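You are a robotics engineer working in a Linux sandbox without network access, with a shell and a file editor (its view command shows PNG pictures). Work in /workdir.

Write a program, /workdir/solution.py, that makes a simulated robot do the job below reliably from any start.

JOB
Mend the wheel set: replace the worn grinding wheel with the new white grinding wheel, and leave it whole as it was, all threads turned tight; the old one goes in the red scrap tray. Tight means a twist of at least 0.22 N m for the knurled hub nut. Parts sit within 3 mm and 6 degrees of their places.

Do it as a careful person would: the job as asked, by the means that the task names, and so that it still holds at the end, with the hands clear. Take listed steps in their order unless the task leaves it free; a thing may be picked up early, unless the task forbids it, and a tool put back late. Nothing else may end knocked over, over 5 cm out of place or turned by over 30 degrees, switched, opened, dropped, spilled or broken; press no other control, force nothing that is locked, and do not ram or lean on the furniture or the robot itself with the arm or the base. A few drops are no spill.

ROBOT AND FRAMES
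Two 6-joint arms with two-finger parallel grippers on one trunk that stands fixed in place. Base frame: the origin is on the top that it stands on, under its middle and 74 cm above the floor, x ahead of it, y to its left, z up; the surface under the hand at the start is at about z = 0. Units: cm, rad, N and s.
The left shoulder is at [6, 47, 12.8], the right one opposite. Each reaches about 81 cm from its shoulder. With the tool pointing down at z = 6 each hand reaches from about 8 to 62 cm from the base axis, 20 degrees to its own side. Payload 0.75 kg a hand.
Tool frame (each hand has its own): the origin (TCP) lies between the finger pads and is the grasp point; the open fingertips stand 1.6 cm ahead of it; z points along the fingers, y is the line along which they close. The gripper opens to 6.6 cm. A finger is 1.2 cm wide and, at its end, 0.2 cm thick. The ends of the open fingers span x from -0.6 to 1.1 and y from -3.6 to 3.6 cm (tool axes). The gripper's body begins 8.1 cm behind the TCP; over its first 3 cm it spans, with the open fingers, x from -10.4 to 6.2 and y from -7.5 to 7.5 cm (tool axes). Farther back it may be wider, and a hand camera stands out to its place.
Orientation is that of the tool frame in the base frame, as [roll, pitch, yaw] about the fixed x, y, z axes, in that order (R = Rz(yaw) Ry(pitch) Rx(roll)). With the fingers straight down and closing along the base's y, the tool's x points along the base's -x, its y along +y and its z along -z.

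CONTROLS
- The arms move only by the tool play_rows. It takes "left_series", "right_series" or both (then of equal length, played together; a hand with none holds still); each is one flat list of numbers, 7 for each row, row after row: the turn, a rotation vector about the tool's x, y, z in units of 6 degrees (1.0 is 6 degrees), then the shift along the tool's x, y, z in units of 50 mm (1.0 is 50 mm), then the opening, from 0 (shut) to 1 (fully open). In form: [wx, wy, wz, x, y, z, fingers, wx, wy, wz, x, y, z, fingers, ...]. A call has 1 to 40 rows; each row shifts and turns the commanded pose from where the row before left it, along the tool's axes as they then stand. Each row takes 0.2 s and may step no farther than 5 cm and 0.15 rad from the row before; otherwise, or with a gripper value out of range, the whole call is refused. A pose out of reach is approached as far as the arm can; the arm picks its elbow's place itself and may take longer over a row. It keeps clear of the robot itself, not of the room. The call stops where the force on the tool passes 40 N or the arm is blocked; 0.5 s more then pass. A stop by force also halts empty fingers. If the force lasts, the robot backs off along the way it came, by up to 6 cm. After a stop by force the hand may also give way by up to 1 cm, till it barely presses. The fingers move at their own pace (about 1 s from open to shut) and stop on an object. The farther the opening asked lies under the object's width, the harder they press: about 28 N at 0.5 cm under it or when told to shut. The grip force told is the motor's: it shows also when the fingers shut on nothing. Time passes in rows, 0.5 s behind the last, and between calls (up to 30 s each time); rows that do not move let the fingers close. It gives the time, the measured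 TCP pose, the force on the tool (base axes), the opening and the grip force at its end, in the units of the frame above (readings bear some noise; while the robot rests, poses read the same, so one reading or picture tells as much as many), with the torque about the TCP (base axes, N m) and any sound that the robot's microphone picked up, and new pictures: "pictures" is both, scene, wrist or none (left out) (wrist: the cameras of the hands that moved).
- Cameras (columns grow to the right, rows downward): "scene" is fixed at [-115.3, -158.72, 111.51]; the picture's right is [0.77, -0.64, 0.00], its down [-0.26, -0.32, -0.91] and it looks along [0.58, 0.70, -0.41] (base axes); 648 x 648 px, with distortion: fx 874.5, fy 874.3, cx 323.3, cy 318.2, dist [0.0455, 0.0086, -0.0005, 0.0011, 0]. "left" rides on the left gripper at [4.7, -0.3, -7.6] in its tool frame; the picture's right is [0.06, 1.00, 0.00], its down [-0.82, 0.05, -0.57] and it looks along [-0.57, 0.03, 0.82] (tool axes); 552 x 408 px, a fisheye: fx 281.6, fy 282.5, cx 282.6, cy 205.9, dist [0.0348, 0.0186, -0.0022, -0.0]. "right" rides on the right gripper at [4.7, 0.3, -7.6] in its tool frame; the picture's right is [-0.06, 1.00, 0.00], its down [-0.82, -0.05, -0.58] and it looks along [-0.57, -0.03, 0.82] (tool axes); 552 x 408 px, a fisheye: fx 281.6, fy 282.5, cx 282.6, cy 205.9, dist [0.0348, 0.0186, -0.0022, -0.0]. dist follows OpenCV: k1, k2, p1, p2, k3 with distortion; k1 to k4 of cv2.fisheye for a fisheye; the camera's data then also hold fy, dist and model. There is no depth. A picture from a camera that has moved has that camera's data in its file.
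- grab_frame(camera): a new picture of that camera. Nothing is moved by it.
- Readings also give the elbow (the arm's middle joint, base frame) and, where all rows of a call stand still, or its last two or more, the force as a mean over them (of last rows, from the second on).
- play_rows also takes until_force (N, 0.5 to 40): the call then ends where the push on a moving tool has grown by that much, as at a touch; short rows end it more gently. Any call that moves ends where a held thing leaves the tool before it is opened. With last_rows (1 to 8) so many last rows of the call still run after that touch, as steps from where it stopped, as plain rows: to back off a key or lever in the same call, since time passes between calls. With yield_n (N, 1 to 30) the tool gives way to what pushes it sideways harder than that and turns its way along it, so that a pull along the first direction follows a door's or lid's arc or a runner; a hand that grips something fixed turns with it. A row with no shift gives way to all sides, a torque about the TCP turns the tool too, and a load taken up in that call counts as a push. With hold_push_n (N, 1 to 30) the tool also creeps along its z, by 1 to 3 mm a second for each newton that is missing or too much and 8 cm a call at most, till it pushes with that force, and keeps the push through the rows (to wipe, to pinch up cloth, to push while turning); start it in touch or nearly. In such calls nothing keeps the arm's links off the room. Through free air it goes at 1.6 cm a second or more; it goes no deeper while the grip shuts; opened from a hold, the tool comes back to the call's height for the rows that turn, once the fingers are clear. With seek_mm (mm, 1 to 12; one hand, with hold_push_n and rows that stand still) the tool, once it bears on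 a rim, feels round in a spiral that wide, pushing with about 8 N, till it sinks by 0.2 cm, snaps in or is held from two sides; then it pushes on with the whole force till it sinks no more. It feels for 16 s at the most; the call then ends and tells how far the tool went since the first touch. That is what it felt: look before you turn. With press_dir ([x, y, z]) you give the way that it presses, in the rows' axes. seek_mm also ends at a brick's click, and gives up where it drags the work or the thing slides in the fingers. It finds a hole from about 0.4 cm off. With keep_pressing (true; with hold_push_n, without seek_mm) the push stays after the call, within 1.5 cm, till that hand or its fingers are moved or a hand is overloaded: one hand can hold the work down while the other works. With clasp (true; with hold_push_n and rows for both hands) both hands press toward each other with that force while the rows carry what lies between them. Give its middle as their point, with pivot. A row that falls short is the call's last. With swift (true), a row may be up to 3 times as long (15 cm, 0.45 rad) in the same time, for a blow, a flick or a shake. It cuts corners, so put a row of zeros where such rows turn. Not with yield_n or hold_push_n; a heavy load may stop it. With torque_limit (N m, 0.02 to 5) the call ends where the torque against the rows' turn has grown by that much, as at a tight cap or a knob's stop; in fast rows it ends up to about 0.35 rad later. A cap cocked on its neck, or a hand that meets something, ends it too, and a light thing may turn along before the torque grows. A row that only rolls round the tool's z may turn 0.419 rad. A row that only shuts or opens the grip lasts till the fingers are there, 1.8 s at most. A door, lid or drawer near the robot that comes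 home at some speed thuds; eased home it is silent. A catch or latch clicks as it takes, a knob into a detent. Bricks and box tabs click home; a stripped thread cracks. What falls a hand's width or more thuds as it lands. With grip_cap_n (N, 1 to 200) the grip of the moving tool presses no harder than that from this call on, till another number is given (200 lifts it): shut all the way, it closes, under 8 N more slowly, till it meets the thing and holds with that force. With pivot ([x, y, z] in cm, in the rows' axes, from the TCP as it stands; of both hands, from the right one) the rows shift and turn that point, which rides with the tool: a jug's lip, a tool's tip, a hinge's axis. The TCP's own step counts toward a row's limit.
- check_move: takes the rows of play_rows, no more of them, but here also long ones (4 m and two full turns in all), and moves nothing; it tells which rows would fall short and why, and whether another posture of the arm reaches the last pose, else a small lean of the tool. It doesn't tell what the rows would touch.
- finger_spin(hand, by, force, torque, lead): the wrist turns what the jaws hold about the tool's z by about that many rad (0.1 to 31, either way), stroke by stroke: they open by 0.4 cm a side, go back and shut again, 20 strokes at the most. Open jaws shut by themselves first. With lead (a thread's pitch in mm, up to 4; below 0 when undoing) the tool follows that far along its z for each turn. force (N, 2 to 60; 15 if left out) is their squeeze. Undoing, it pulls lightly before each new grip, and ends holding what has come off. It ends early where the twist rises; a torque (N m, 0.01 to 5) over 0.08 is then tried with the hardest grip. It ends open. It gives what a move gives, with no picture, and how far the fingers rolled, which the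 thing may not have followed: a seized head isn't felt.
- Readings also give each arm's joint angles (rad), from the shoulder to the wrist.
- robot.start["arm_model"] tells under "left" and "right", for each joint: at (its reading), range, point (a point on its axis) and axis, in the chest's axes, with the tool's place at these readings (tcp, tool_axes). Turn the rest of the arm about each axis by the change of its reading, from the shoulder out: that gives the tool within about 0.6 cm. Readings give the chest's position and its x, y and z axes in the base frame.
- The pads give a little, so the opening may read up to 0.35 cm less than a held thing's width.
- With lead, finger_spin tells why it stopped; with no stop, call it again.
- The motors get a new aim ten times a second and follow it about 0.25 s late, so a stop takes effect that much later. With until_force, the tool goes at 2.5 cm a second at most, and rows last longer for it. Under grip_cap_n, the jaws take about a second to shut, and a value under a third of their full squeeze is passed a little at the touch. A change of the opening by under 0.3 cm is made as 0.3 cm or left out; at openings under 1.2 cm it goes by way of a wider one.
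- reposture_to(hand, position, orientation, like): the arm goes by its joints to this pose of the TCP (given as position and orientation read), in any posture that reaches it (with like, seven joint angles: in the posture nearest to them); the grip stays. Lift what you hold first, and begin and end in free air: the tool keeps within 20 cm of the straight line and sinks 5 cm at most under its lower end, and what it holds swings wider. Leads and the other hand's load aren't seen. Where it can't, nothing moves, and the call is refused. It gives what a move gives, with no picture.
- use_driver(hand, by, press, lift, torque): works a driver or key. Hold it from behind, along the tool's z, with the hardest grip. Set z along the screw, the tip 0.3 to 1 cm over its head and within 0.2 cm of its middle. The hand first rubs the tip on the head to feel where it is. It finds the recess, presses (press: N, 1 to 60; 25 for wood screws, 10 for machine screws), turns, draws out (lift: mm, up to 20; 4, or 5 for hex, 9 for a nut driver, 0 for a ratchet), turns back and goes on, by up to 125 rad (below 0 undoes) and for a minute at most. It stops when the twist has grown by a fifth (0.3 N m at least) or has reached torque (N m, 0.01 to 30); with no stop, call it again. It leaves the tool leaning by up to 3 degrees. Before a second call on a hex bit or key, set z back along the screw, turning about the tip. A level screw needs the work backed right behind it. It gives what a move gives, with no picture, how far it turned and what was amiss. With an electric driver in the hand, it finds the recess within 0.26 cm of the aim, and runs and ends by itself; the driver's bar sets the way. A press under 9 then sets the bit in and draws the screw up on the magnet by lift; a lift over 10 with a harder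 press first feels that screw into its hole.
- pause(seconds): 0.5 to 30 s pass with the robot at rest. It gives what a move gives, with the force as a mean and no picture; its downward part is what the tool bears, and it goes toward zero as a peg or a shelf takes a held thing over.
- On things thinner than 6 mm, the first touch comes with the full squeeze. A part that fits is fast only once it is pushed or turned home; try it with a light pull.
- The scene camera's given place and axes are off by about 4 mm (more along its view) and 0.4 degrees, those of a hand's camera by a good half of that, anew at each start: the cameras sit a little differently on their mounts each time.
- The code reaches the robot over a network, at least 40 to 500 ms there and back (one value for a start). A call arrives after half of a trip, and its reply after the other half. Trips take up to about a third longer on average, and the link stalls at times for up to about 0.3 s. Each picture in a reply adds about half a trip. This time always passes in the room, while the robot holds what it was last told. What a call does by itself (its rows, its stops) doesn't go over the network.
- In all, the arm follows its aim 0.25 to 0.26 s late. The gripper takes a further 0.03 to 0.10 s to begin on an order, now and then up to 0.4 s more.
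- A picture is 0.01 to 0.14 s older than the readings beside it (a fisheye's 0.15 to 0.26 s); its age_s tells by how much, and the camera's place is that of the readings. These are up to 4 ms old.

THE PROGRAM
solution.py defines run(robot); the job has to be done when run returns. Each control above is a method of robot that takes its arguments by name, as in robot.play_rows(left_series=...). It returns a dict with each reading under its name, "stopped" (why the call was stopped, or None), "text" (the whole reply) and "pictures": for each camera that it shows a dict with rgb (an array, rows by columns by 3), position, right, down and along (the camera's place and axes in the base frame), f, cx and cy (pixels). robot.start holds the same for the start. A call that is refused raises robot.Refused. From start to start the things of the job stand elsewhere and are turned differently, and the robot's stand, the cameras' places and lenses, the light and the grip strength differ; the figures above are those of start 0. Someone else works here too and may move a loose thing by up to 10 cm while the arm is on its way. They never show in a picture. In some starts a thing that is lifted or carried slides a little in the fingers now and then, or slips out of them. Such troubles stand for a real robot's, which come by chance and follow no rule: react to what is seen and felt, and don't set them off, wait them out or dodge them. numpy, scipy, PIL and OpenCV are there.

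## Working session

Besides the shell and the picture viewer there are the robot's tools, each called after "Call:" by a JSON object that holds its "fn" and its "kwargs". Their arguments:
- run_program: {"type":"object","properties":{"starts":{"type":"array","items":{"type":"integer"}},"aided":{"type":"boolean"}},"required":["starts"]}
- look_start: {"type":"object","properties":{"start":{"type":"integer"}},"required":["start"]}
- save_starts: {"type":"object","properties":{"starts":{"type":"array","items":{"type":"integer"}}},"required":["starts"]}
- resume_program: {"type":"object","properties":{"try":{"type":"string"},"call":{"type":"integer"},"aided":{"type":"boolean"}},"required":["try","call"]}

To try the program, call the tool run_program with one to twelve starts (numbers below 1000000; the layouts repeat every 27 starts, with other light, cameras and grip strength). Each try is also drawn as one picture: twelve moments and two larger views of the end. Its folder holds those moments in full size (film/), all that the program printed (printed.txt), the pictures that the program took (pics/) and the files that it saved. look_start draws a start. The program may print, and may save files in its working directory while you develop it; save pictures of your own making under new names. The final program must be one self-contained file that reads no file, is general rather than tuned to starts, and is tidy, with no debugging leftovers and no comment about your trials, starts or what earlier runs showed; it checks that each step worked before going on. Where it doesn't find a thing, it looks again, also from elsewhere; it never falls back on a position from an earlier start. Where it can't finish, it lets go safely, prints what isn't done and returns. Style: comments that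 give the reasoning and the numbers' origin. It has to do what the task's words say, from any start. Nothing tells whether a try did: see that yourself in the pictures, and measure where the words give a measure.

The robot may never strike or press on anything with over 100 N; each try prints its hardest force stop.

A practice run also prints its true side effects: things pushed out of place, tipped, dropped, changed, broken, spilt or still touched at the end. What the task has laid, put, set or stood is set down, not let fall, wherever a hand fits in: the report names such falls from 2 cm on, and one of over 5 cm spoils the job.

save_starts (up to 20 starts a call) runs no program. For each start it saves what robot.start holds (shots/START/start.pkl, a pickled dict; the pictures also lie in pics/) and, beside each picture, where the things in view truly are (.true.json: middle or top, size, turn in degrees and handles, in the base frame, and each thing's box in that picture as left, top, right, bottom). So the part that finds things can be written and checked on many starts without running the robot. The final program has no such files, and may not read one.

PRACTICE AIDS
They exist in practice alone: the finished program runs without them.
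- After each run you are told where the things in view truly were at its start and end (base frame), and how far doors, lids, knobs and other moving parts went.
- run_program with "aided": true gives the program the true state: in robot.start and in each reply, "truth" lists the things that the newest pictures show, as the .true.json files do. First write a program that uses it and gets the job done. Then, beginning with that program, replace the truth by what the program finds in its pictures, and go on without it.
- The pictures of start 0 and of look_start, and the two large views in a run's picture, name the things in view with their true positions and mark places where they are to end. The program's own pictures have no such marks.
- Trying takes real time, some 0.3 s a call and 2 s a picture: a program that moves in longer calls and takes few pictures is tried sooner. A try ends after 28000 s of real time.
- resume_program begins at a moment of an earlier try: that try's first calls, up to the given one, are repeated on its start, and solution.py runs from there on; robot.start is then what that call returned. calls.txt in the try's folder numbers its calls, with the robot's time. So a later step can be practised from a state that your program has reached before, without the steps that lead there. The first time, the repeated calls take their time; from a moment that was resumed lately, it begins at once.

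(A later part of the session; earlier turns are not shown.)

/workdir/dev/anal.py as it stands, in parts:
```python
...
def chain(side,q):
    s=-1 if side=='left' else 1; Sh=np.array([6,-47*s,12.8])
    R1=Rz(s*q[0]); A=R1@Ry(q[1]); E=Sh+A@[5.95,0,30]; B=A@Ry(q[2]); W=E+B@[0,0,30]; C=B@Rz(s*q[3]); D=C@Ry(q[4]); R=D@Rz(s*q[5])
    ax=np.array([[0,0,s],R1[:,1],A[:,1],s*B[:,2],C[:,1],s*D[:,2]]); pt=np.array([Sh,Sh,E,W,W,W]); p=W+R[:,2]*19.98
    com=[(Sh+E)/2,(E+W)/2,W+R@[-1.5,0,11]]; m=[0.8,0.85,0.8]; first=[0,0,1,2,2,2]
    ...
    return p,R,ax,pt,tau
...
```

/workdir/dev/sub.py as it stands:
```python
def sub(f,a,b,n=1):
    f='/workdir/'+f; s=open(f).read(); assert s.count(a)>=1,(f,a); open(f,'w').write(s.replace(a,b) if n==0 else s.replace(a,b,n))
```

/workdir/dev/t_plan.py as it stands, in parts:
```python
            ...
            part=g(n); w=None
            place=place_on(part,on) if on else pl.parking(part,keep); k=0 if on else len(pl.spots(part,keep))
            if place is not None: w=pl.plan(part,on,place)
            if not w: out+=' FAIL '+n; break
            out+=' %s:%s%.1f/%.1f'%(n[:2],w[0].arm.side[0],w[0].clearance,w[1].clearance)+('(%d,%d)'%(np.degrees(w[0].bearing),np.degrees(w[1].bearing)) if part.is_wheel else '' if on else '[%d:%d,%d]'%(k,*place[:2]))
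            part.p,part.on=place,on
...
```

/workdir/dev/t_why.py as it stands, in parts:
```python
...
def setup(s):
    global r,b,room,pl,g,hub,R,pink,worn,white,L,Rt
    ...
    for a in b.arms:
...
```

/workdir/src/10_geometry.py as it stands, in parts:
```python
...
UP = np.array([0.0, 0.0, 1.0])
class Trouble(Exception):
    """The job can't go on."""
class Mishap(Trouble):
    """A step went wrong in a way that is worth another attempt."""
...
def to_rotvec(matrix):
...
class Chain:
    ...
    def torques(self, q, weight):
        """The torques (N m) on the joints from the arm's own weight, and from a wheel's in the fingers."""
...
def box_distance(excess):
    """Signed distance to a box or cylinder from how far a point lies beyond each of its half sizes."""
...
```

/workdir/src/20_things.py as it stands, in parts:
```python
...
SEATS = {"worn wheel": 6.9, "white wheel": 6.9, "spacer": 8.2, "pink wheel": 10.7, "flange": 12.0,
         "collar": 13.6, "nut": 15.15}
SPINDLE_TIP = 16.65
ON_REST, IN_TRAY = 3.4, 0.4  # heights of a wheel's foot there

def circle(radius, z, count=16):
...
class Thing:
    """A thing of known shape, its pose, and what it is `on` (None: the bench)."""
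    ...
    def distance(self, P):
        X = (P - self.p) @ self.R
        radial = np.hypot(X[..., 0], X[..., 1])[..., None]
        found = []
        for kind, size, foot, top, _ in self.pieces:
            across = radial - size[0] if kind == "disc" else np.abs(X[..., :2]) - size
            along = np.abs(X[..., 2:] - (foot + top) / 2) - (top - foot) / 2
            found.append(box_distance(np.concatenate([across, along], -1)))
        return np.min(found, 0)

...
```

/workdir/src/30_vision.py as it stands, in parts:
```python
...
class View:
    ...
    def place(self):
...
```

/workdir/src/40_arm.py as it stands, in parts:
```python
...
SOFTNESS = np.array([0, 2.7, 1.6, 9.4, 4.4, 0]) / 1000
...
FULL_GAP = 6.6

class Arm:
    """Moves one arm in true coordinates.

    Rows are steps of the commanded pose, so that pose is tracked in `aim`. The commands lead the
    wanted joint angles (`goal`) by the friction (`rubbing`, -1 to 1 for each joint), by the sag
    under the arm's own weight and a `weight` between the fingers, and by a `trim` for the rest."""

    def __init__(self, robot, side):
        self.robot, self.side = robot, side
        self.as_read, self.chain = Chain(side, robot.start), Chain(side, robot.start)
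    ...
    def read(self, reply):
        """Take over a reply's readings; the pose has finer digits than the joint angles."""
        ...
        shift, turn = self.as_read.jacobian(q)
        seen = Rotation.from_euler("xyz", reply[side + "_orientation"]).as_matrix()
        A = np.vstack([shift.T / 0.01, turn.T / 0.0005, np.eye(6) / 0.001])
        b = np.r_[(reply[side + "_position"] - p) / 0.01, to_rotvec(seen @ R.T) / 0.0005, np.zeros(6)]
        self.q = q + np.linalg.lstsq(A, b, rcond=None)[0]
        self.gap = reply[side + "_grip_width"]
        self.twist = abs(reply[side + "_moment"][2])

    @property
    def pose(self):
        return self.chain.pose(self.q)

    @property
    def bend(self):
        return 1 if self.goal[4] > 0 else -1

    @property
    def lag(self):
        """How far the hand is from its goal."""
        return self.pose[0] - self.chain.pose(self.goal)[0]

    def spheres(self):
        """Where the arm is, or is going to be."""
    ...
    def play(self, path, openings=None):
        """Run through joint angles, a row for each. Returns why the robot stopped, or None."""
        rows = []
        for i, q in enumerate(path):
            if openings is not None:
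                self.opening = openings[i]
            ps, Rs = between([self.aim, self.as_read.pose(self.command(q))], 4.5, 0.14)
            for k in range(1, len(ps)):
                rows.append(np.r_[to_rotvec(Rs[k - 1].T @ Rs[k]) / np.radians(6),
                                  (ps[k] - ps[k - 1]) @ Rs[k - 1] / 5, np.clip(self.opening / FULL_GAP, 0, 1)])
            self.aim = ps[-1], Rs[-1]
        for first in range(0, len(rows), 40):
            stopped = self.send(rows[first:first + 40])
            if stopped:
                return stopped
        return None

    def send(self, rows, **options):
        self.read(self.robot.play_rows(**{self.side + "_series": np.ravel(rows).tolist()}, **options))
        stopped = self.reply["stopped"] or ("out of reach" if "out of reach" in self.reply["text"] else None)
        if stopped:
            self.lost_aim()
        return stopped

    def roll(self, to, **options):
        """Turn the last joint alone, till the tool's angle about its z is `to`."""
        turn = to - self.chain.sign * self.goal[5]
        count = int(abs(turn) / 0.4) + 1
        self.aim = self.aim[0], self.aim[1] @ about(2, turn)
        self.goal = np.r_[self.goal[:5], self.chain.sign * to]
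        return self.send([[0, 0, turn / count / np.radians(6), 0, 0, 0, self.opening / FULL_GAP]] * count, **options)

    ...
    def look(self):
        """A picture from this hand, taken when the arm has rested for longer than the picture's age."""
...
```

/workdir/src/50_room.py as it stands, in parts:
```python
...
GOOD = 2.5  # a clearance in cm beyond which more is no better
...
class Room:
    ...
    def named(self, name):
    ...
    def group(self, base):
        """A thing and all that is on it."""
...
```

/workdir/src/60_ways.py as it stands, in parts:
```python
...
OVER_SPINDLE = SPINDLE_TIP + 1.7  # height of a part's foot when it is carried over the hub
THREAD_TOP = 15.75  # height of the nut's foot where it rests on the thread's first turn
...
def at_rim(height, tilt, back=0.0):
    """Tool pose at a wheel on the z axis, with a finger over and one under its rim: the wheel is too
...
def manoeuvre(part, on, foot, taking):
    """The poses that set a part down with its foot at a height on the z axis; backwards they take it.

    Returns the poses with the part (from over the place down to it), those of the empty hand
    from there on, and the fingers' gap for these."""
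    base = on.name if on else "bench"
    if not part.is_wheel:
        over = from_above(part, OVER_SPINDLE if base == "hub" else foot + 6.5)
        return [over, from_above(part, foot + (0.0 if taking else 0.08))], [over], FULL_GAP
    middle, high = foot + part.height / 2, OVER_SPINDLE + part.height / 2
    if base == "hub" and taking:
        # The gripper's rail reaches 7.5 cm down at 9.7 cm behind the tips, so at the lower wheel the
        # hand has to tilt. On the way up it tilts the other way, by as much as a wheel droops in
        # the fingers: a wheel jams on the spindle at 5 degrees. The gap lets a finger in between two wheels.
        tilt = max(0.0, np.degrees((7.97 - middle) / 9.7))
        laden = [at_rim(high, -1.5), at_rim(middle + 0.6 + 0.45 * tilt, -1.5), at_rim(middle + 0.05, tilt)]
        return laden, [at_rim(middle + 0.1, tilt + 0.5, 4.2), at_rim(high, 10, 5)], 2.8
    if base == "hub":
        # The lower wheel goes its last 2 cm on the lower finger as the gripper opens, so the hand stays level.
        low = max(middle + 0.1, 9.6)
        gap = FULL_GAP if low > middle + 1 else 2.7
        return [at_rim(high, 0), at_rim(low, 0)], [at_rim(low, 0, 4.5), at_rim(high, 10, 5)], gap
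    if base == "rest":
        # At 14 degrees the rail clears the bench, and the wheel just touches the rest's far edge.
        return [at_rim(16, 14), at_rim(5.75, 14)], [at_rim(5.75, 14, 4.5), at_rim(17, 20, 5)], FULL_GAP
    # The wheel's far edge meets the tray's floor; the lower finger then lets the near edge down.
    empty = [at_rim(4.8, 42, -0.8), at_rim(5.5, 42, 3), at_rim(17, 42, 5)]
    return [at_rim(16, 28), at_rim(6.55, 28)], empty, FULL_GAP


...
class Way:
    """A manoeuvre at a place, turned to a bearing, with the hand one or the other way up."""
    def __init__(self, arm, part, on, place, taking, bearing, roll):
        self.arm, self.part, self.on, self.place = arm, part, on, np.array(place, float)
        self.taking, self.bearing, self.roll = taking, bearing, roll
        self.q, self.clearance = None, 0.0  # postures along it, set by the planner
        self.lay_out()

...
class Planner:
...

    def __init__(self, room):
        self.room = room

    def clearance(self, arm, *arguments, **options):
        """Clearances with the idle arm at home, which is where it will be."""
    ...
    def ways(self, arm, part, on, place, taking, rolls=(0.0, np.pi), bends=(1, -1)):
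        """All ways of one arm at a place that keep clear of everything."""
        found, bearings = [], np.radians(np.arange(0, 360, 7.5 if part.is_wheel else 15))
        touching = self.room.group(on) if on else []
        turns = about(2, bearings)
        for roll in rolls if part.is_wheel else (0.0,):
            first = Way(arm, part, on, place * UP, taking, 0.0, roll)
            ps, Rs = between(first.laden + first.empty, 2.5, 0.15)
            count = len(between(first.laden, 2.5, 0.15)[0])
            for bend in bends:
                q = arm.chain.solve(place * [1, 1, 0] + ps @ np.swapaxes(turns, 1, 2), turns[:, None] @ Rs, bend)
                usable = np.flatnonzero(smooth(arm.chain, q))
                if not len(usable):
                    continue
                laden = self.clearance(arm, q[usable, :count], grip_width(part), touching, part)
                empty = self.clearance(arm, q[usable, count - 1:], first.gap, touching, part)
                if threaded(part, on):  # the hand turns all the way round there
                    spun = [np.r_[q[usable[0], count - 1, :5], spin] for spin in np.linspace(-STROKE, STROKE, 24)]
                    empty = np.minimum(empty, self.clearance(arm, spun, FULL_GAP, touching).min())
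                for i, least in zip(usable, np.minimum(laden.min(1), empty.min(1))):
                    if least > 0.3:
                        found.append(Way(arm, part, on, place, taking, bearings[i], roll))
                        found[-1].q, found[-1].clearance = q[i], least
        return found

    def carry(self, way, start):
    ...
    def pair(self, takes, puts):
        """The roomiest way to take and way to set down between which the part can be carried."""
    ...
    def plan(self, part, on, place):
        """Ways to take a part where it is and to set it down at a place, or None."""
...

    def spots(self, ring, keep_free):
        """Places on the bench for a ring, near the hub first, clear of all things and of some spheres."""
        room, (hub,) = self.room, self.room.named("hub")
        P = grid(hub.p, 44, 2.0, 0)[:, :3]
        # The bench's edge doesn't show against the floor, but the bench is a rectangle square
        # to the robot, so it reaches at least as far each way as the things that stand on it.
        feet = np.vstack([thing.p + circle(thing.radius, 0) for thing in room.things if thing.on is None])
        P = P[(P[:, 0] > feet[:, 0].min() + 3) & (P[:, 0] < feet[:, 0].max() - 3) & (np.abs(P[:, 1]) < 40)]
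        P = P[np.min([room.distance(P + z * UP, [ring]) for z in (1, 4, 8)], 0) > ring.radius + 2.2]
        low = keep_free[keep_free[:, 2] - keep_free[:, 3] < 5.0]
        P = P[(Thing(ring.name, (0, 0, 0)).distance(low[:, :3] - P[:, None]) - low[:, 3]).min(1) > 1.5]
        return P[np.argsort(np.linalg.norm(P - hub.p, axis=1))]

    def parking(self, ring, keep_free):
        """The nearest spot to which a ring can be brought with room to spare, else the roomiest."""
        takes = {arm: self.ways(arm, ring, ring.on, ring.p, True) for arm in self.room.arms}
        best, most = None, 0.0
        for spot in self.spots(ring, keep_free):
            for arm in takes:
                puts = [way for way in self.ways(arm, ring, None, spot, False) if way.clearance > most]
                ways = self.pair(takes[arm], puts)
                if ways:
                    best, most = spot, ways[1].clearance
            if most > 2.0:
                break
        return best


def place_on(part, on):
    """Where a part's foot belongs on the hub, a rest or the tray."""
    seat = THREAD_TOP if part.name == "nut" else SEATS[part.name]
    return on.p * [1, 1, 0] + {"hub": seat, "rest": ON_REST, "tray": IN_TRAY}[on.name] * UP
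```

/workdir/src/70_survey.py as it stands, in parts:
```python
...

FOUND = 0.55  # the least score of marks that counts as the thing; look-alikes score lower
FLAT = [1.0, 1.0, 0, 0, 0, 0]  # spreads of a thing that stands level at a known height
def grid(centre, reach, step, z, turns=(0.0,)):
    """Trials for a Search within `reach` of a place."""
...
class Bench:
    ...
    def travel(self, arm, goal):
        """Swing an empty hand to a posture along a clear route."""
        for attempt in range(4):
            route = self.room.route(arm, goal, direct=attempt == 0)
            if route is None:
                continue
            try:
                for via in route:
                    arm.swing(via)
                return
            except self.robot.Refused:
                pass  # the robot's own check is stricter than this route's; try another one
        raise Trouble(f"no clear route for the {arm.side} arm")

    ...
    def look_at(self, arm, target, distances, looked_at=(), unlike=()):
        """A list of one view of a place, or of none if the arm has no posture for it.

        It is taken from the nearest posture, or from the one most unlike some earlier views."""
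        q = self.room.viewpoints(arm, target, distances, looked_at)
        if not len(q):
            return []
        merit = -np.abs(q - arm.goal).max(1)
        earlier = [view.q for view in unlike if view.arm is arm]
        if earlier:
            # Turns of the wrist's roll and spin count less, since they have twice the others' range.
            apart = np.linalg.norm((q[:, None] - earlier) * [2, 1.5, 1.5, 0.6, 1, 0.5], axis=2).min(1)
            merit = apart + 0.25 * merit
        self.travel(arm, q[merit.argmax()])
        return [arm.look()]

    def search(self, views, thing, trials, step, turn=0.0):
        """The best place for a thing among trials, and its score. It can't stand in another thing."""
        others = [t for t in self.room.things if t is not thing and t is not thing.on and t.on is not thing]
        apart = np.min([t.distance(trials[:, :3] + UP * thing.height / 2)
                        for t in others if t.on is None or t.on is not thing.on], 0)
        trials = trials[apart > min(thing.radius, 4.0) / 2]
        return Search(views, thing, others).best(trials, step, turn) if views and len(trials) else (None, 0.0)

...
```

View /tmp/m.png

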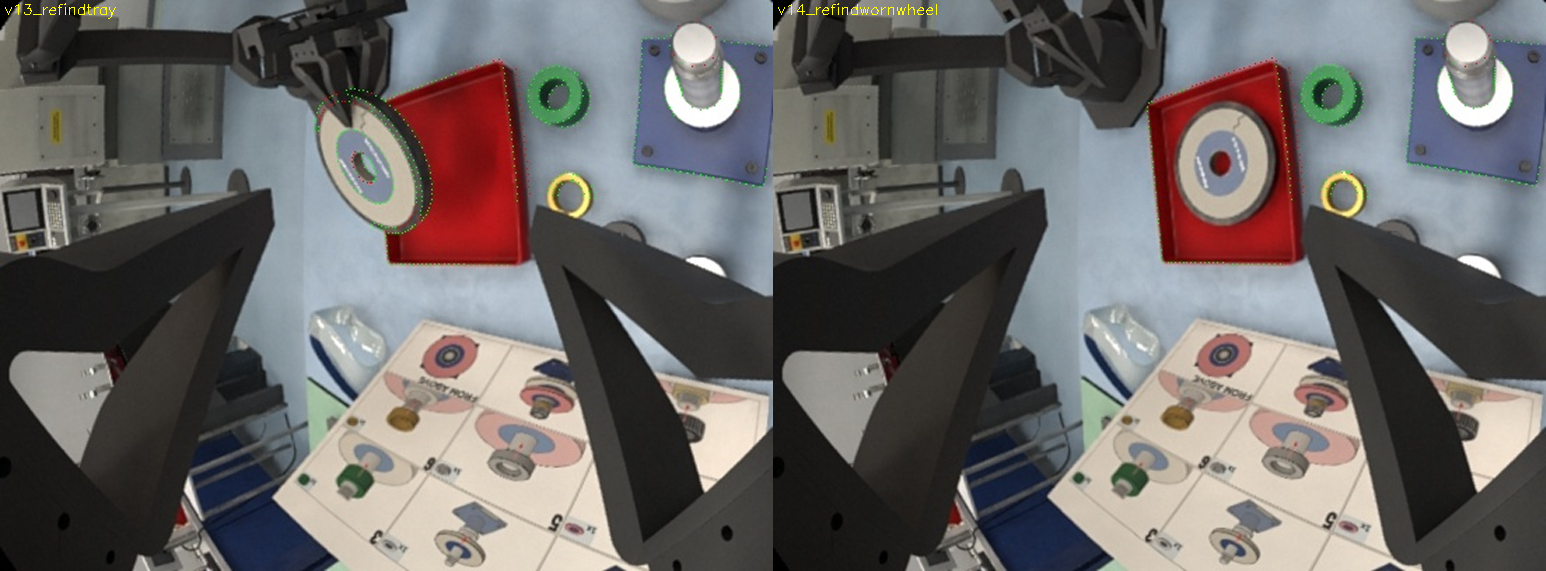

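```bash
cd /workdir; cat > /tmp/e3.py <<'EOF'
exec(open('/workdir/dev/sub.py').read())
sub('src/20_things.py','''            along = np.abs(X[..., 2:] - (foot + top) / 2) - (top - foot) / 2
''','''            if self.name == "tray":  # only its walls, 0.5 cm thick, stand in the way
                across = np.abs(box_distance(across)[..., None] + 0.25) - 0.25
            along = np.abs(X[..., 2:] - (foot + top) / 2) - (top - foot) / 2
''')
EOF
python3 /tmp/e3.py; cat > dev/t_worn.py <<'EOF'
exec(open('/workdir/dev/t_why.py').read().split('for n in map')[0])
_m=manoeuvre
def manoeuvre(part,on,foot,taking):
    if part.name=='worn wheel' and taking:
        middle,high=7.55,OVER_SPINDLE+.65; tilt=V[0]
        laden = [at_rim(high, -1.5), at_rim(middle + 0.6 + 0.45 * tilt, -1.5), at_rim(middle + 0.05, tilt)]
        return laden,[at_rim(middle+.1+dz,t,bk) for dz,t,bk in V[1]]+[at_rim(high,V[1][-1][1] if V[1][-1][1]>10 else 10,5)],2.8
    return _m(part,on,foot,taking)
Vs=[(4.5,[(0,5,4.2)]),(4.5,[(-.1,26,4.2)]),(4.5,[(-.2,20,1.8),(-.1,30,4.2)])]
for n in range(27):
    out='%2d'%n
    for V in Vs:
        setup(n); out+=' |'
        for rest in R[1:]:
            pink.p,pink.on=place_on(pink,rest),rest; w=pl.plan(worn,g('tray'),place_on(worn,g('tray')))
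            out+='  %s%3d %.1f/%.1f'%(w[0].arm.side[0],np.degrees(w[0].bearing),w[0].clearance,w[1].clearance) if w else '  --          '
    print(out,flush=True)
EOF
export OMP_NUM_THREADS=1 OPENBLAS_NUM_THREADS=1; python3 dev/t_worn.py
```

```text
 0 |  r225 2.5/2.5  r225 2.5/2.5 |  r225 2.5/2.5  r225 2.5/2.5 |  r225 2.5/2.5  r225 2.5/2.5
 1 |  l127 2.5/2.5  l127 2.5/2.5 |  l127 2.5/2.5  l127 2.5/2.5 |  l127 2.5/2.5  l127 2.5/2.5
 2 |  r285 1.7/2.5  r285 1.7/2.5 |  r285 1.7/2.5  r285 1.7/2.5 |  r277 1.9/2.5  r277 1.9/2.5
 3 |  l127 2.5/2.5  l127 2.5/2.5 |  l127 2.5/2.5  l127 2.5/2.5 |  l127 2.5/2.5  l127 2.5/2.5
 4 |  r247 2.1/2.5  r247 2.1/2.5 |  r247 1.7/2.5  r247 1.7/2.5 |  r315 1.7/2.5  r315 1.7/2.5
 5 |  r300 1.2/2.5  r300 1.2/2.5 |  r300 1.2/2.5  r300 1.2/2.5 |  r247 1.7/2.5  r247 1.7/2.5
 6 |  r315 0.4/2.5  r315 0.4/2.5 |  r247 1.0/2.5  r247 1.0/2.5 |  r247 1.3/2.5  r247 1.3/2.5
 7 |  r292 1.5/2.5  r292 1.5/2.5 |  r247 2.0/2.5  r247 2.0/2.5 |  r270 2.0/2.5  r270 2.0/2.5
 8 |  r307 0.8/2.5  r307 0.8/2.5 |  r307 0.8/2.5  r307 0.8/2.5 |  r300 0.9/2.4  r300 0.9/2.4
 9 |  r277 0.9/2.5  r277 0.9/2.5 |  r277 0.9/2.5  r277 0.9/2.5 |  r277 0.9/2.5  r277 0.9/2.5
10 |  r285 0.9/2.5  r285 0.9/2.5 |  r285 0.9/2.5  r285 0.9/2.5 |  r285 0.9/2.5  r285 0.9/2.5
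11 |  r300 1.2/2.5  r300 1.2/2.5 |  r292 1.5/2.5  r292 1.5/2.5 |  r285 1.7/2.5  r285 1.7/2.5
12 |  r247 2.0/2.5  r247 2.0/2.5 |  r247 2.0/2.5  r247 2.0/2.5 |  r247 2.0/2.5  r247 2.0/2.5
13 |  r315 1.7/2.5  r315 1.7/2.5 |  r315 1.7/2.5  r315 1.7/2.5 |  r315 1.7/2.5  r315 1.7/2.5
14 |  r277 1.9/2.5  r277 1.9/2.5 |  r270 2.1/2.5  r270 2.1/2.5 |  r270 2.1/2.5  r270 2.1/2.5
15 |  --            --           |  r322 1.1/2.5  r322 1.1/2.5 |  r322 1.1/2.5  r322 1.1/2.5
16 |  r270 2.0/2.5  r270 2.0/2.5 |  r270 2.0/2.5  r270 2.0/2.5 |  r270 2.0/2.5  r270 2.0/2.5
17 |  l127 2.5/2.5  l127 2.5/2.5 |  l127 2.5/2.5  l127 2.5/2.5 |  l127 2.5/2.5  l127 2.5/2.5
18 |  r247 2.5/2.5  r247 2.5/2.5 |  r247 1.7/2.5  r247 1.7/2.5 |  r315 1.7/2.5  r315 1.7/2.5
19 |  l 37 2.2/2.5  l 37 2.2/2.5 |  l 37 2.2/2.5  l 37 2.2/2.5 |  l 37 2.2/2.5  l 37 2.2/2.5
20 |  r300 1.2/2.5  r300 1.2/2.5 |  r300 1.2/2.5  r300 1.2/2.5 |  r247 1.7/2.5  r247 1.7/2.5
21 |  l127 2.5/2.5  l127 2.5/2.5 |  l127 2.5/2.5  l127 2.5/2.5 |  l127 2.5/2.5  l127 2.5/2.5
22 |  l 29 1.5/2.5  l 29 1.5/2.5 |  l 29 1.7/2.5  l 29 1.7/2.5 |  l 29 1.7/2.5  l 29 1.7/2.5
23 |  r315 1.7/2.5  r315 1.7/2.5 |  r315 1.7/2.5  r315 1.7/2.5 |  r315 1.7/2.5  r315 1.7/2.5
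24 |  l 22 1.2/2.5  l 22 1.2/2.5 |  l135 1.5/2.5  l135 1.5/2.5 |  l135 1.5/2.5  l135 1.5/2.5
25 |  l127 1.4/2.5  l127 1.4/2.5 |  l135 2.0/2.5  l135 2.0/2.5 |  l135 2.0/2.5  l135 2.0/2.5
26 |  r285 0.8/2.5  r285 0.8/2.5 |  r285 0.8/2.5  r285 0.8/2.5 |  r285 0.8/2.5  r285 0.8/2.5
```

```bash
cd /workdir; cat > /tmp/e4.py <<'EOF'
exec(open('/workdir/dev/sub.py').read())
# arm
sub('src/40_arm.py','''class Arm:
''','''def row(pose, to, opening):
    """The row of play_rows that leads from one pose to another."""
    return np.r_[to_rotvec(pose[1].T @ to[1]) / np.radians(6), (to[0] - pose[0]) @ pose[1] / 5,
                 np.clip(opening / FULL_GAP, 0, 1)]


class Arm:
''')
sub('src/40_arm.py','''            for k in range(1, len(ps)):
                rows.append(np.r_[to_rotvec(Rs[k - 1].T @ Rs[k]) / np.radians(6),
                                  (ps[k] - ps[k - 1]) @ Rs[k - 1] / 5, np.clip(self.opening / FULL_GAP, 0, 1)])
            self.aim = ps[-1], Rs[-1]
''','''            for pose in zip(ps[1:], Rs[1:]):
                rows.append(row(self.aim, pose, self.opening))
                self.aim = pose
''')
sub('src/40_arm.py','''    def send(self, rows, **options):''','''    def allows(self, path, opening):
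        """Whether the robot's own guard would let the hand through these joint angles."""
        path = path[np.linspace(0, len(path) - 1, min(len(path), 40)).round().astype(int)]
        poses = [self.aim, *zip(*self.as_read.pose(path - SOFTNESS * self.chain.torques(path, 0.0)[0]))]
        rows = [row(pose, to, opening) for pose, to in zip(poses, poses[1:])]
        return "fall short" not in self.robot.check_move(**{self.side + "_series": np.ravel(rows).tolist()})["text"]

    def send(self, rows, **options):''')
sub('src/40_arm.py','''        turn = to - self.chain.sign * self.goal[5]
''','''        turn = to - self.spin
''')
sub('src/40_arm.py','''    @property
    def lag(self):''','''    @property
    def spin(self):
        """The tool's angle about its own z."""
        return self.chain.sign * self.goal[5]

    @property
    def lag(self):''')
sub('src/40_arm.py','''"""Turn the last joint alone, till the tool's angle about its z is `to`."""''','''"""Turn the last joint alone, to a given spin."""''')
# things
sub('src/20_things.py','''SPINDLE_TIP = 16.65
''','''SPINDLE_TIP, SPINDLE_STEP = 16.65, 14.6  # under the step a bore has only 0.6 mm of play
''')
# ways
sub('src/60_ways.py','''    if base == "hub" and taking:
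        # The gripper's rail reaches 7.5 cm down at 9.7 cm behind the tips, so at the lower wheel the
        # hand has to tilt. On the way up it tilts the other way, by as much as a wheel droops in
        # the fingers: a wheel jams on the spindle at 5 degrees. The gap lets a finger in between two wheels.
        tilt = max(0.0, np.degrees((7.97 - middle) / 9.7))
        laden = [at_rim(high, -1.5), at_rim(middle + 0.6 + 0.45 * tilt, -1.5), at_rim(middle + 0.05, tilt)]
        return laden, [at_rim(middle + 0.1, tilt + 0.5, 4.2), at_rim(high, 10, 5)], 2.8
''','''    if base == "hub" and taking and middle > 9:
        # On the way up the hand points up by as much as a wheel droops in the fingers, since a wheel
        # jams on the spindle at 5 degrees. The gap lets a finger in between the two wheels.
        laden = [at_rim(high, -1.5), at_rim(middle + 0.6, -1.5), at_rim(middle + 0.05, 0)]
        return laden, [at_rim(middle + 0.1, 0.5, 4.2), at_rim(high, 10, 5)], 2.8
    if base == "hub" and taking:
        # The gripper's rail reaches 7.5 cm down at 9.7 cm behind the tips. At the lower wheel it takes
        # a tilt of 4.5 degrees to clear even the tray's floor, so the hand comes in steeply and levels late.
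        laden = [at_rim(high, -1.5), at_rim(middle + 2.6, -1.5), at_rim(middle + 0.05, 4.5)]
        return laden, [at_rim(middle - 0.2, 20, 1.8), at_rim(middle, 30, 4.2), at_rim(high, 20, 5)], 2.8
''')
sub('src/60_ways.py','''        self.q, self.clearance = None, 0.0  # postures along it, set by the planner
''','''        self.q, self.clearance = None, 0.0  # the postures along it and the room they leave, set by the planner
''')
sub('src/60_ways.py','''    def __init__(self, room):
        self.room = room
''','''    def __init__(self, room):
        self.room = room
        self.failed = []  # ways that didn't work; those like them are the last to be chosen
''')
sub('src/60_ways.py','''                    if least > 0.3:
                        found.append(Way(arm, part, on, place, taking, bearings[i], roll))
                        found[-1].q, found[-1].clearance = q[i], least
''','''                    if least > 0.3:
                        alike = sum(way.arm is arm and np.abs(way.q[0] - q[i, 0]).max() < 0.3 for way in self.failed)
                        found.append(Way(arm, part, on, place, taking, bearings[i], roll))
                        found[-1].q, found[-1].clearance = q[i], least - GOOD * alike
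''')
s=open('/workdir/src/60_ways.py').read()
i=s.index('    def spots(self'); s=s[:i]+'''    def spots(self, ring, keep_free):
        """Places (support, foot) for a ring that are clear of all things and of some spheres.

        Those on the bench come first, in order of their distance from the hub; the last resort is
        the top of the part that came off before it, which goes back on after it."""
        room, (hub,) = self.room, self.room.named("hub")
        P = grid(hub.p, 44, 2.0, 0)[:, :3]
        # The bench's edge doesn't show against the floor, but the bench is a rectangle square
        # to the robot, so it reaches at least as far each way as the things that stand on it.
        feet = np.vstack([thing.p + circle(thing.radius, 0) for thing in room.things if thing.on is None])
        P = P[(P[:, 0] > feet[:, 0].min() + 3) & (P[:, 0] < feet[:, 0].max() - 3) & (np.abs(P[:, 1]) < 40)]
        P = P[np.min([room.distance(P + z * UP, [ring]) for z in (1, 4, 8)], 0) > ring.radius + 2.2]
        P = P[np.linalg.norm(P - room.named("tray")[0].p, axis=1) > 12]
        found = [(None, p) for p in P[np.argsort(np.linalg.norm(P - hub.p, axis=1))]]
        found += [(thing, place_on(ring, thing)) for thing in room.things
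                  if SEATS.get(thing.name, 0) > SEATS[ring.name] and thing.radius >= ring.radius
                  and room.group(thing) == [thing]]
        return [(on, p) for on, p in found
                if (Thing(ring.name, p).distance(keep_free[:, :3]) - keep_free[:, 3]).min() > 1.5]

    def parking(self, ring, keep_free):
        """The first spot to which a ring can be brought with room to spare, else the roomiest."""
        takes = {arm: self.ways(arm, ring, ring.on, ring.p, True) for arm in self.room.arms}
        best, most = None, 0.0
        for spot in self.spots(ring, keep_free):
            for arm in takes:
                ways = self.pair(takes[arm], [way for way in self.ways(arm, ring, *spot, False) if way.clearance > most])
                if ways:
                    best, most = spot, ways[1].clearance
            if most > 2.0:
                break
        if best is None:
            raise Mishap(f"no place was found to lay the {ring.name} down")
        return best


def place_on(part, on):
    """Where a part's foot belongs on the hub, a rest, the tray or another part."""
    seat = THREAD_TOP if part.name == "nut" else SEATS[part.name]
    return on.p * [1, 1, 0] + {"hub": seat, "rest": ON_REST, "tray": IN_TRAY}.get(on.name, on.p[2] + on.height) * UP
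'''
open('/workdir/src/60_ways.py','w').write(s)
sub('src/70_survey.py','''FOUND = 0.55 ''','''FOUND = 0.6 ''')
sub('src/70_survey.py','''        raise Trouble(f"no clear route for the {arm.side} arm")''','''        raise Mishap(f"no clear route for the {arm.side} arm")''')
sub('src/70_survey.py','''        if not len(q):
            return []
        merit = -np.abs(q - arm.goal).max(1)
''','''        merit = -np.abs(q - arm.goal).max(1)
''')
sub('src/70_survey.py','''        self.travel(arm, q[merit.argmax()])
        return [arm.look()]
''','''        for _ in range(min(len(q), 4)):
            try:
                self.travel(arm, q[merit.argmax()])
                return [arm.look()]
            except Mishap:
                merit -= 10 * (np.abs(q - q[merit.argmax()]).max(1) < 0.6)
        return []
''')
sub('src/70_survey.py','''min(thing.radius, 4.0) / 2]''','''0.75 * min(thing.radius, 4.0)]''')
sub('dev/t_plan.py','''(np.r_[rest.p+2*UP,7.8]''' if 0 else '''            place=place_on(part,on) if on else pl.parking(part,keep); k=0 if on else len(pl.spots(part,keep))
''','''            k=0 if on else len(pl.spots(part,keep)); park=on is None
            if n=='pink wheel' and on is rest: keep=swept
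            try: on,place=(on,place_on(part,on)) if on else pl.parking(part,keep)
            except Mishap: place=None
''')
sub('dev/t_plan.py',"'' if on else '[%d:%d,%d]'%(k,*place[:2]))","'' if not park else '[%d:%d,%d%s]'%(k,*place[:2],' ON '+on.name if on else ''))")
EOF
python3 /tmp/e4.py; export OMP_NUM_THREADS=1 OPENBLAS_NUM_THREADS=1; (for i in 0 1 2; do python3 dev/t_plan.py $(seq $i 3 26) > /tmp/plan$i.txt 2>&1 & done; wait); cat /tmp/plan?.txt | sort -n
```

```text
 0 rests [1.42 1.04] | nu:r2.1/2.5[134:34,-2] co:l2.5/2.5[138:22,17] fl:r2.5/2.5[113:2,-18] pi:l2.5/2.5(67,105) sp:l2.5/2.5[100:38,25] wo:r2.1/2.5(225,172) wh:l1.4/2.2(135,97) sp:l2.5/2.5 pi:l2.5/2.5(105,67) fl:r2.0/2.5 co:l2.0/2.5 nu:r2.0/2.1 36s
 1 rests [2.16 2.42] | nu:l2.1/2.2[158:26,-3] co:r2.5/2.5[157:12,-13] fl:r2.5/2.5[113:28,4] pi:r2.4/2.5(285,322) sp:l2.5/2.3[102:6,22] wo:l2.4/2.5(127,210) wh:r2.5/2.4(255,300) sp:l2.3/2.5 pi:r2.5/2.5(322,300) fl:r2.0/2.5 co:r2.0/2.5 nu:l2.0/2.1 33s
 2 rests [1.61 0.  ] | nu:l2.1/2.2[186:32,1] co:l2.5/2.4[182:28,-4] fl:l2.5/2.4[125:18,23] pi:l2.5/2.5(67,67) sp:l2.5/2.3[108:34,9] wo:r1.9/2.5(277,285) wh:l2.5/1.6(165,165) sp:l2.3/2.5 pi:l2.5/2.5(67,67) fl:l2.0/2.5 co:l2.0/2.5 nu:l2.0/2.1 26s
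 3 rests [1.82 1.69] | nu:l2.1/2.5[143:4,22] co:l2.5/2.5[142:-4,14] fl:r2.5/2.5[106:-6,-25] pi:r2.1/1.8(277,337) sp:r2.5/2.3[90:26,4] wo:l1.7/2.4(127,195) wh:r2.5/2.5(262,277) sp:r2.3/2.5 pi:r2.5/2.5(345,285) fl:r2.0/2.5 co:l2.0/2.5 nu:l2.0/2.1 36s
 4 rests [2.14 1.74] | nu:l2.1/2.2[126:27,-3] co:r2.5/2.3[118:23,-9] fl:r2.5/2.5[89:29,4] pi:l2.5/2.5(67,105) sp:r2.5/2.5[82:-1,-13] wo:r2.1/2.5(247,172) wh:l2.5/2.1(150,135) sp:r2.5/2.5 pi:l2.5/2.5(105,67) fl:r2.0/2.5 co:r2.0/2.5 nu:l2.0/2.1 29s
 5 rests [1.59 0.  ] | nu:l2.1/2.2[133:32,1] co:l2.5/2.4[126:28,-4] fl:l2.5/2.5[82:34,9] pi:l2.5/2.5(67,75) sp:l2.5/2.5[79:34,9 ON flange] wo:r1.6/2.5(247,195) wh:l2.2/1.8(22,82) sp:l2.5/2.5 pi:l2.5/2.5(75,67) fl:l2.0/2.5 co:l2.0/2.5 nu:l2.0/2.1 29s
 6 rests [1.34 0.  ] | nu:l2.1/2.2[150:32,1] co:l2.5/2.5[140:34,9] fl:l2.5/0.8[97:2,-10] pi:l2.5/2.5(67,75) sp:l2.5/1.7[92:2,-10 ON flange] wo:r1.3/2.5(247,187) wh:l2.0/1.8(14,82) sp:l1.6/2.5 pi:l2.5/2.5(75,67) fl:l0.8/2.5 co:l2.0/2.5 nu:l2.0/2.1 44s
 7 rests [1.83 0.38] | nu:l2.1/2.2[178:32,1] co:l2.5/2.2[174:24,-6] fl:l2.5/2.5[118:34,9] pi:l2.5/2.5(67,75) sp:l2.5/2.0[105:10,-6] wo:r1.5/2.5(270,277) wh:l2.0/1.8(14,82) sp:l2.0/2.5 pi:l2.5/2.5(75,67) fl:l2.0/2.5 co:l2.0/2.5 nu:l2.0/2.1 29s
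 8 rests [0.95 0.  ] | nu:l2.1/2.2[125:32,1] co:l2.5/2.5[126:34,9] fl:l2.5/1.0[96:4,-10] pi:l2.5/2.5(67,75) sp:l2.5/2.3[89:4,-10 ON flange] wo:r0.9/2.4(300,292) wh:l2.3/1.8(37,82) sp:l2.2/2.5 pi:l2.5/2.5(75,67) fl:l1.0/2.5 co:l2.0/2.5 nu:l2.0/2.1 36s
 9 rests [0.88 0.88] | nu:l2.1/2.1[152:32,-3] co:l2.5/2.5[154:34,4] fl:r2.5/2.1[124:4,-13] pi:l2.5/2.5(67,105) sp:r2.5/2.5[105:2,-21] wo:r0.9/2.5(277,270) wh:l1.8/1.8(14,82) sp:r2.5/2.5 pi:l2.5/2.5(67,67) fl:r2.0/2.5 co:l2.0/2.5 nu:l2.0/2.1 28s
10 rests [0.86 0.86] | nu:l2.1/2.2[102:27,-3] co:r2.5/2.5[101:29,4] fl:r2.5/2.3[74:-1,-13] pi:l2.5/2.5(67,105) sp:l2.5/2.5[68:33,30] wo:r0.9/2.5(285,285) wh:l1.1/1.8(14,82) sp:l2.5/2.5 pi:l2.5/2.5(105,67) fl:r2.0/2.5 co:r2.0/2.5 nu:l2.0/2.1 28s
11 rests [1.73 0.  ] | nu:l2.1/2.2[108:32,1] co:l2.5/2.4[102:28,-4] fl:l2.5/2.5[71:34,9] pi:l2.5/2.5(142,105) sp:l2.5/2.5[69:14,-6] wo:r1.7/2.5(285,277) wh:l2.5/2.5(180,157) sp:l2.5/2.5 pi:l2.5/2.5(67,67) fl:l2.0/2.5 co:l2.0/2.5 nu:l2.0/2.1 24s
12 rests [1.83 0.  ] | nu:l2.1/2.2[158:32,1] co:l2.5/2.5[152:34,9] fl:l2.5/2.0[105:6,-10] pi:l2.5/2.5(67,67) sp:l2.5/2.5[88:30,37] wo:r2.1/2.5(255,180) wh:l1.8/1.8(37,82) sp:l2.5/2.5 pi:l2.5/2.5(67,67) fl:l2.0/2.5 co:l2.0/2.5 nu:l2.0/2.1 26s
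13 rests [0.85 1.39] | nu:l2.1/2.2[170:27,8] co:l2.5/2.5[168:29,0] fl:r2.5/2.5[119:33,-7] pi:l2.5/1.7(67,45) sp:r2.5/2.5[107:29,-15] wo:r1.7/2.5(315,307) wh:l1.4/1.9(345,67) sp:r2.5/2.5 pi:l1.7/2.5(45,67) fl:r2.0/2.5 co:l2.0/2.5 nu:l2.0/2.1 27s
14 rests [1.85 0.63] | nu:l2.1/2.2[135:32,1] co:l2.5/2.2[141:24,-6] fl:l2.5/2.5[84:18,23] pi:l2.5/2.5(67,105) sp:l2.5/2.0[66:10,-6] wo:r1.5/2.5(270,277) wh:l1.9/2.2(165,150) sp:l2.0/2.5 pi:l2.5/2.5(82,67) fl:l2.0/2.5 co:l2.0/2.5 nu:l2.0/2.1 27s
15 rests [0.65 1.05] | nu:l2.1/2.2[134:27,8] co:l2.5/2.5[131:29,0] fl:l2.5/2.5[97:27,28] pi:l2.5/1.7(67,45) sp:l2.5/2.5[82:37,24] wo:r1.1/2.5(322,315) wh:l1.6/1.9(345,67) sp:l2.5/2.5 pi:l1.7/2.5(45,67) fl:l2.0/2.5 co:l2.0/2.5 nu:l2.0/2.1 28s
16 rests [2.05 0.  ] | nu:l2.1/2.2[150:32,1] co:l2.5/2.2[138:24,-6] fl:l2.5/2.5[100:34,9] pi:l2.5/2.5(150,105) sp:l2.5/2.0[94:10,-6] wo:r1.5/2.5(270,270) wh:l2.5/2.5(172,157) sp:l2.0/2.5 pi:l2.5/2.5(67,67) fl:l2.0/2.5 co:l2.0/2.5 nu:l2.0/2.1 23s
17 rests [2.31 2.41] | nu:r2.1/2.5[141:10,-13] co:r2.5/2.2[138:28,4] fl:l2.5/2.5[107:6,22] pi:r1.9/2.5(277,322) sp:l2.5/2.5[94:-2,20] wo:l1.9/2.5(127,195) wh:r2.5/2.4(270,292) sp:l2.5/2.5 pi:r2.5/2.5(322,292) fl:l2.0/2.5 co:r2.0/2.5 nu:r2.0/2.1 28s
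18 rests [1.16 0.85] | nu:l2.1/2.2[158:27,-3] co:r2.5/2.5[149:29,4] fl:r2.5/2.5[105:-1,-13] pi:l2.1/2.5(67,105) sp:r2.5/2.0[92:33,-9] wo:r2.3/2.5(247,172) wh:l1.2/1.8(37,82) sp:r2.0/2.5 pi:l2.5/2.5(105,67) fl:r2.0/2.5 co:r2.0/2.5 nu:l2.0/2.1 32s
19 rests [0.   1.47] | nu:r2.1/2.5[54:0,-23] co:r2.5/2.5[47:-8,-25] fl:r2.5/1.4[31:-8,-33] pi:r1.5/2.5(322,322) sp:l2.5/1.0[21:-8,34] wo:l2.2/2.5(37,37) wh:r2.5/2.1(315,307) sp:l1.0/2.5 pi:r2.5/2.3(322,307) FAIL flange 46s
20 rests [1.59 0.  ] | nu:l2.1/2.2[160:32,1] co:l2.5/2.4[150:28,-4] fl:l2.5/2.5[105:34,9] pi:l2.5/2.5(67,67) sp:l2.5/2.5[100:30,37] wo:r1.6/2.5(247,195) wh:l2.4/1.8(45,82) sp:l2.5/2.5 pi:l2.5/2.5(67,67) fl:l2.0/2.5 co:l2.0/2.5 nu:l2.0/2.1 28s
21 rests [1.82 1.33] | nu:l2.1/2.1[135:26,8] co:l2.5/2.5[135:-4,14] fl:l2.5/2.5[107:4,22] pi:r2.5/1.8(255,337) sp:r2.5/2.5[93:-8,-25] wo:l1.7/2.2(127,187) wh:r2.5/1.8(270,262) sp:r2.5/2.5 pi:r2.3/2.3(345,277) fl:l2.0/2.5 co:l2.0/2.5 nu:l2.0/2.1 28s
22 rests [1.71 1.71] | nu:l2.1/2.5[117:28,18] co:l2.5/2.5[121:28,28] fl:r2.5/2.5[95:-6,-25] pi:r2.5/2.5(277,352) sp:l2.5/2.5[79:26,36] wo:l1.7/2.5(29,22) wh:r2.5/2.5(262,292) sp:l2.5/2.5 pi:r2.5/2.5(345,300) fl:r2.0/2.5 co:l2.0/2.5 nu:l2.0/2.1 31s
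23 rests [1.57 1.57] | nu:r2.1/2.5[118:29,2] co:r2.5/2.5[118:31,-5] fl:r2.5/2.3[87:-1,-13] pi:l1.6/2.5(142,105) sp:r2.5/2.5[82:31,-13] wo:r1.7/2.5(315,307) wh:l2.5/2.3(142,135) sp:r2.5/2.5 pi:l2.5/2.5(105,67) fl:r2.0/2.5 co:r2.0/2.5 nu:r2.0/2.1 30s
24 rests [1.51 1.51] | nu:l2.1/2.4[156:28,6] co:l2.5/2.5[156:2,20] fl:r2.5/2.5[113:-6,-25] pi:r2.5/2.5(292,352) sp:r2.5/2.5[97:22,-33] wo:l1.5/2.5(135,172) wh:r2.5/2.5(270,300) sp:r2.5/2.5 pi:r2.5/2.5(345,300) fl:r2.0/2.5 co:l2.0/2.5 nu:l2.0/2.1 23s
25 rests [1.98 1.98] | nu:l2.1/2.5[172:4,20] co:l2.5/2.5[172:-4,18] fl:r2.5/2.5[140:22,-23] pi:r2.5/2.5(292,352) sp:r2.5/2.5[132:-8,-25] wo:l2.0/2.5(135,202) wh:r2.5/2.5(285,300) sp:r2.5/2.5 pi:r2.5/2.5(352,300) fl:r2.0/2.5 co:l2.0/2.5 nu:l2.0/2.1 24s
26 rests [0.83 0.83] | nu:r2.1/2.5[171:29,2] co:l2.5/2.5[169:13,20] fl:r2.5/2.1[131:1,-13] pi:l2.5/2.5(67,105) sp:r2.5/2.5[115:5,-21] wo:r0.8/2.5(285,270) wh:l2.5/0.8(150,142) sp:r2.4/2.5 pi:l2.5/2.5(105,67) fl:r2.0/2.5 co:l2.0/2.5 nu:r2.0/2.1 26s
```

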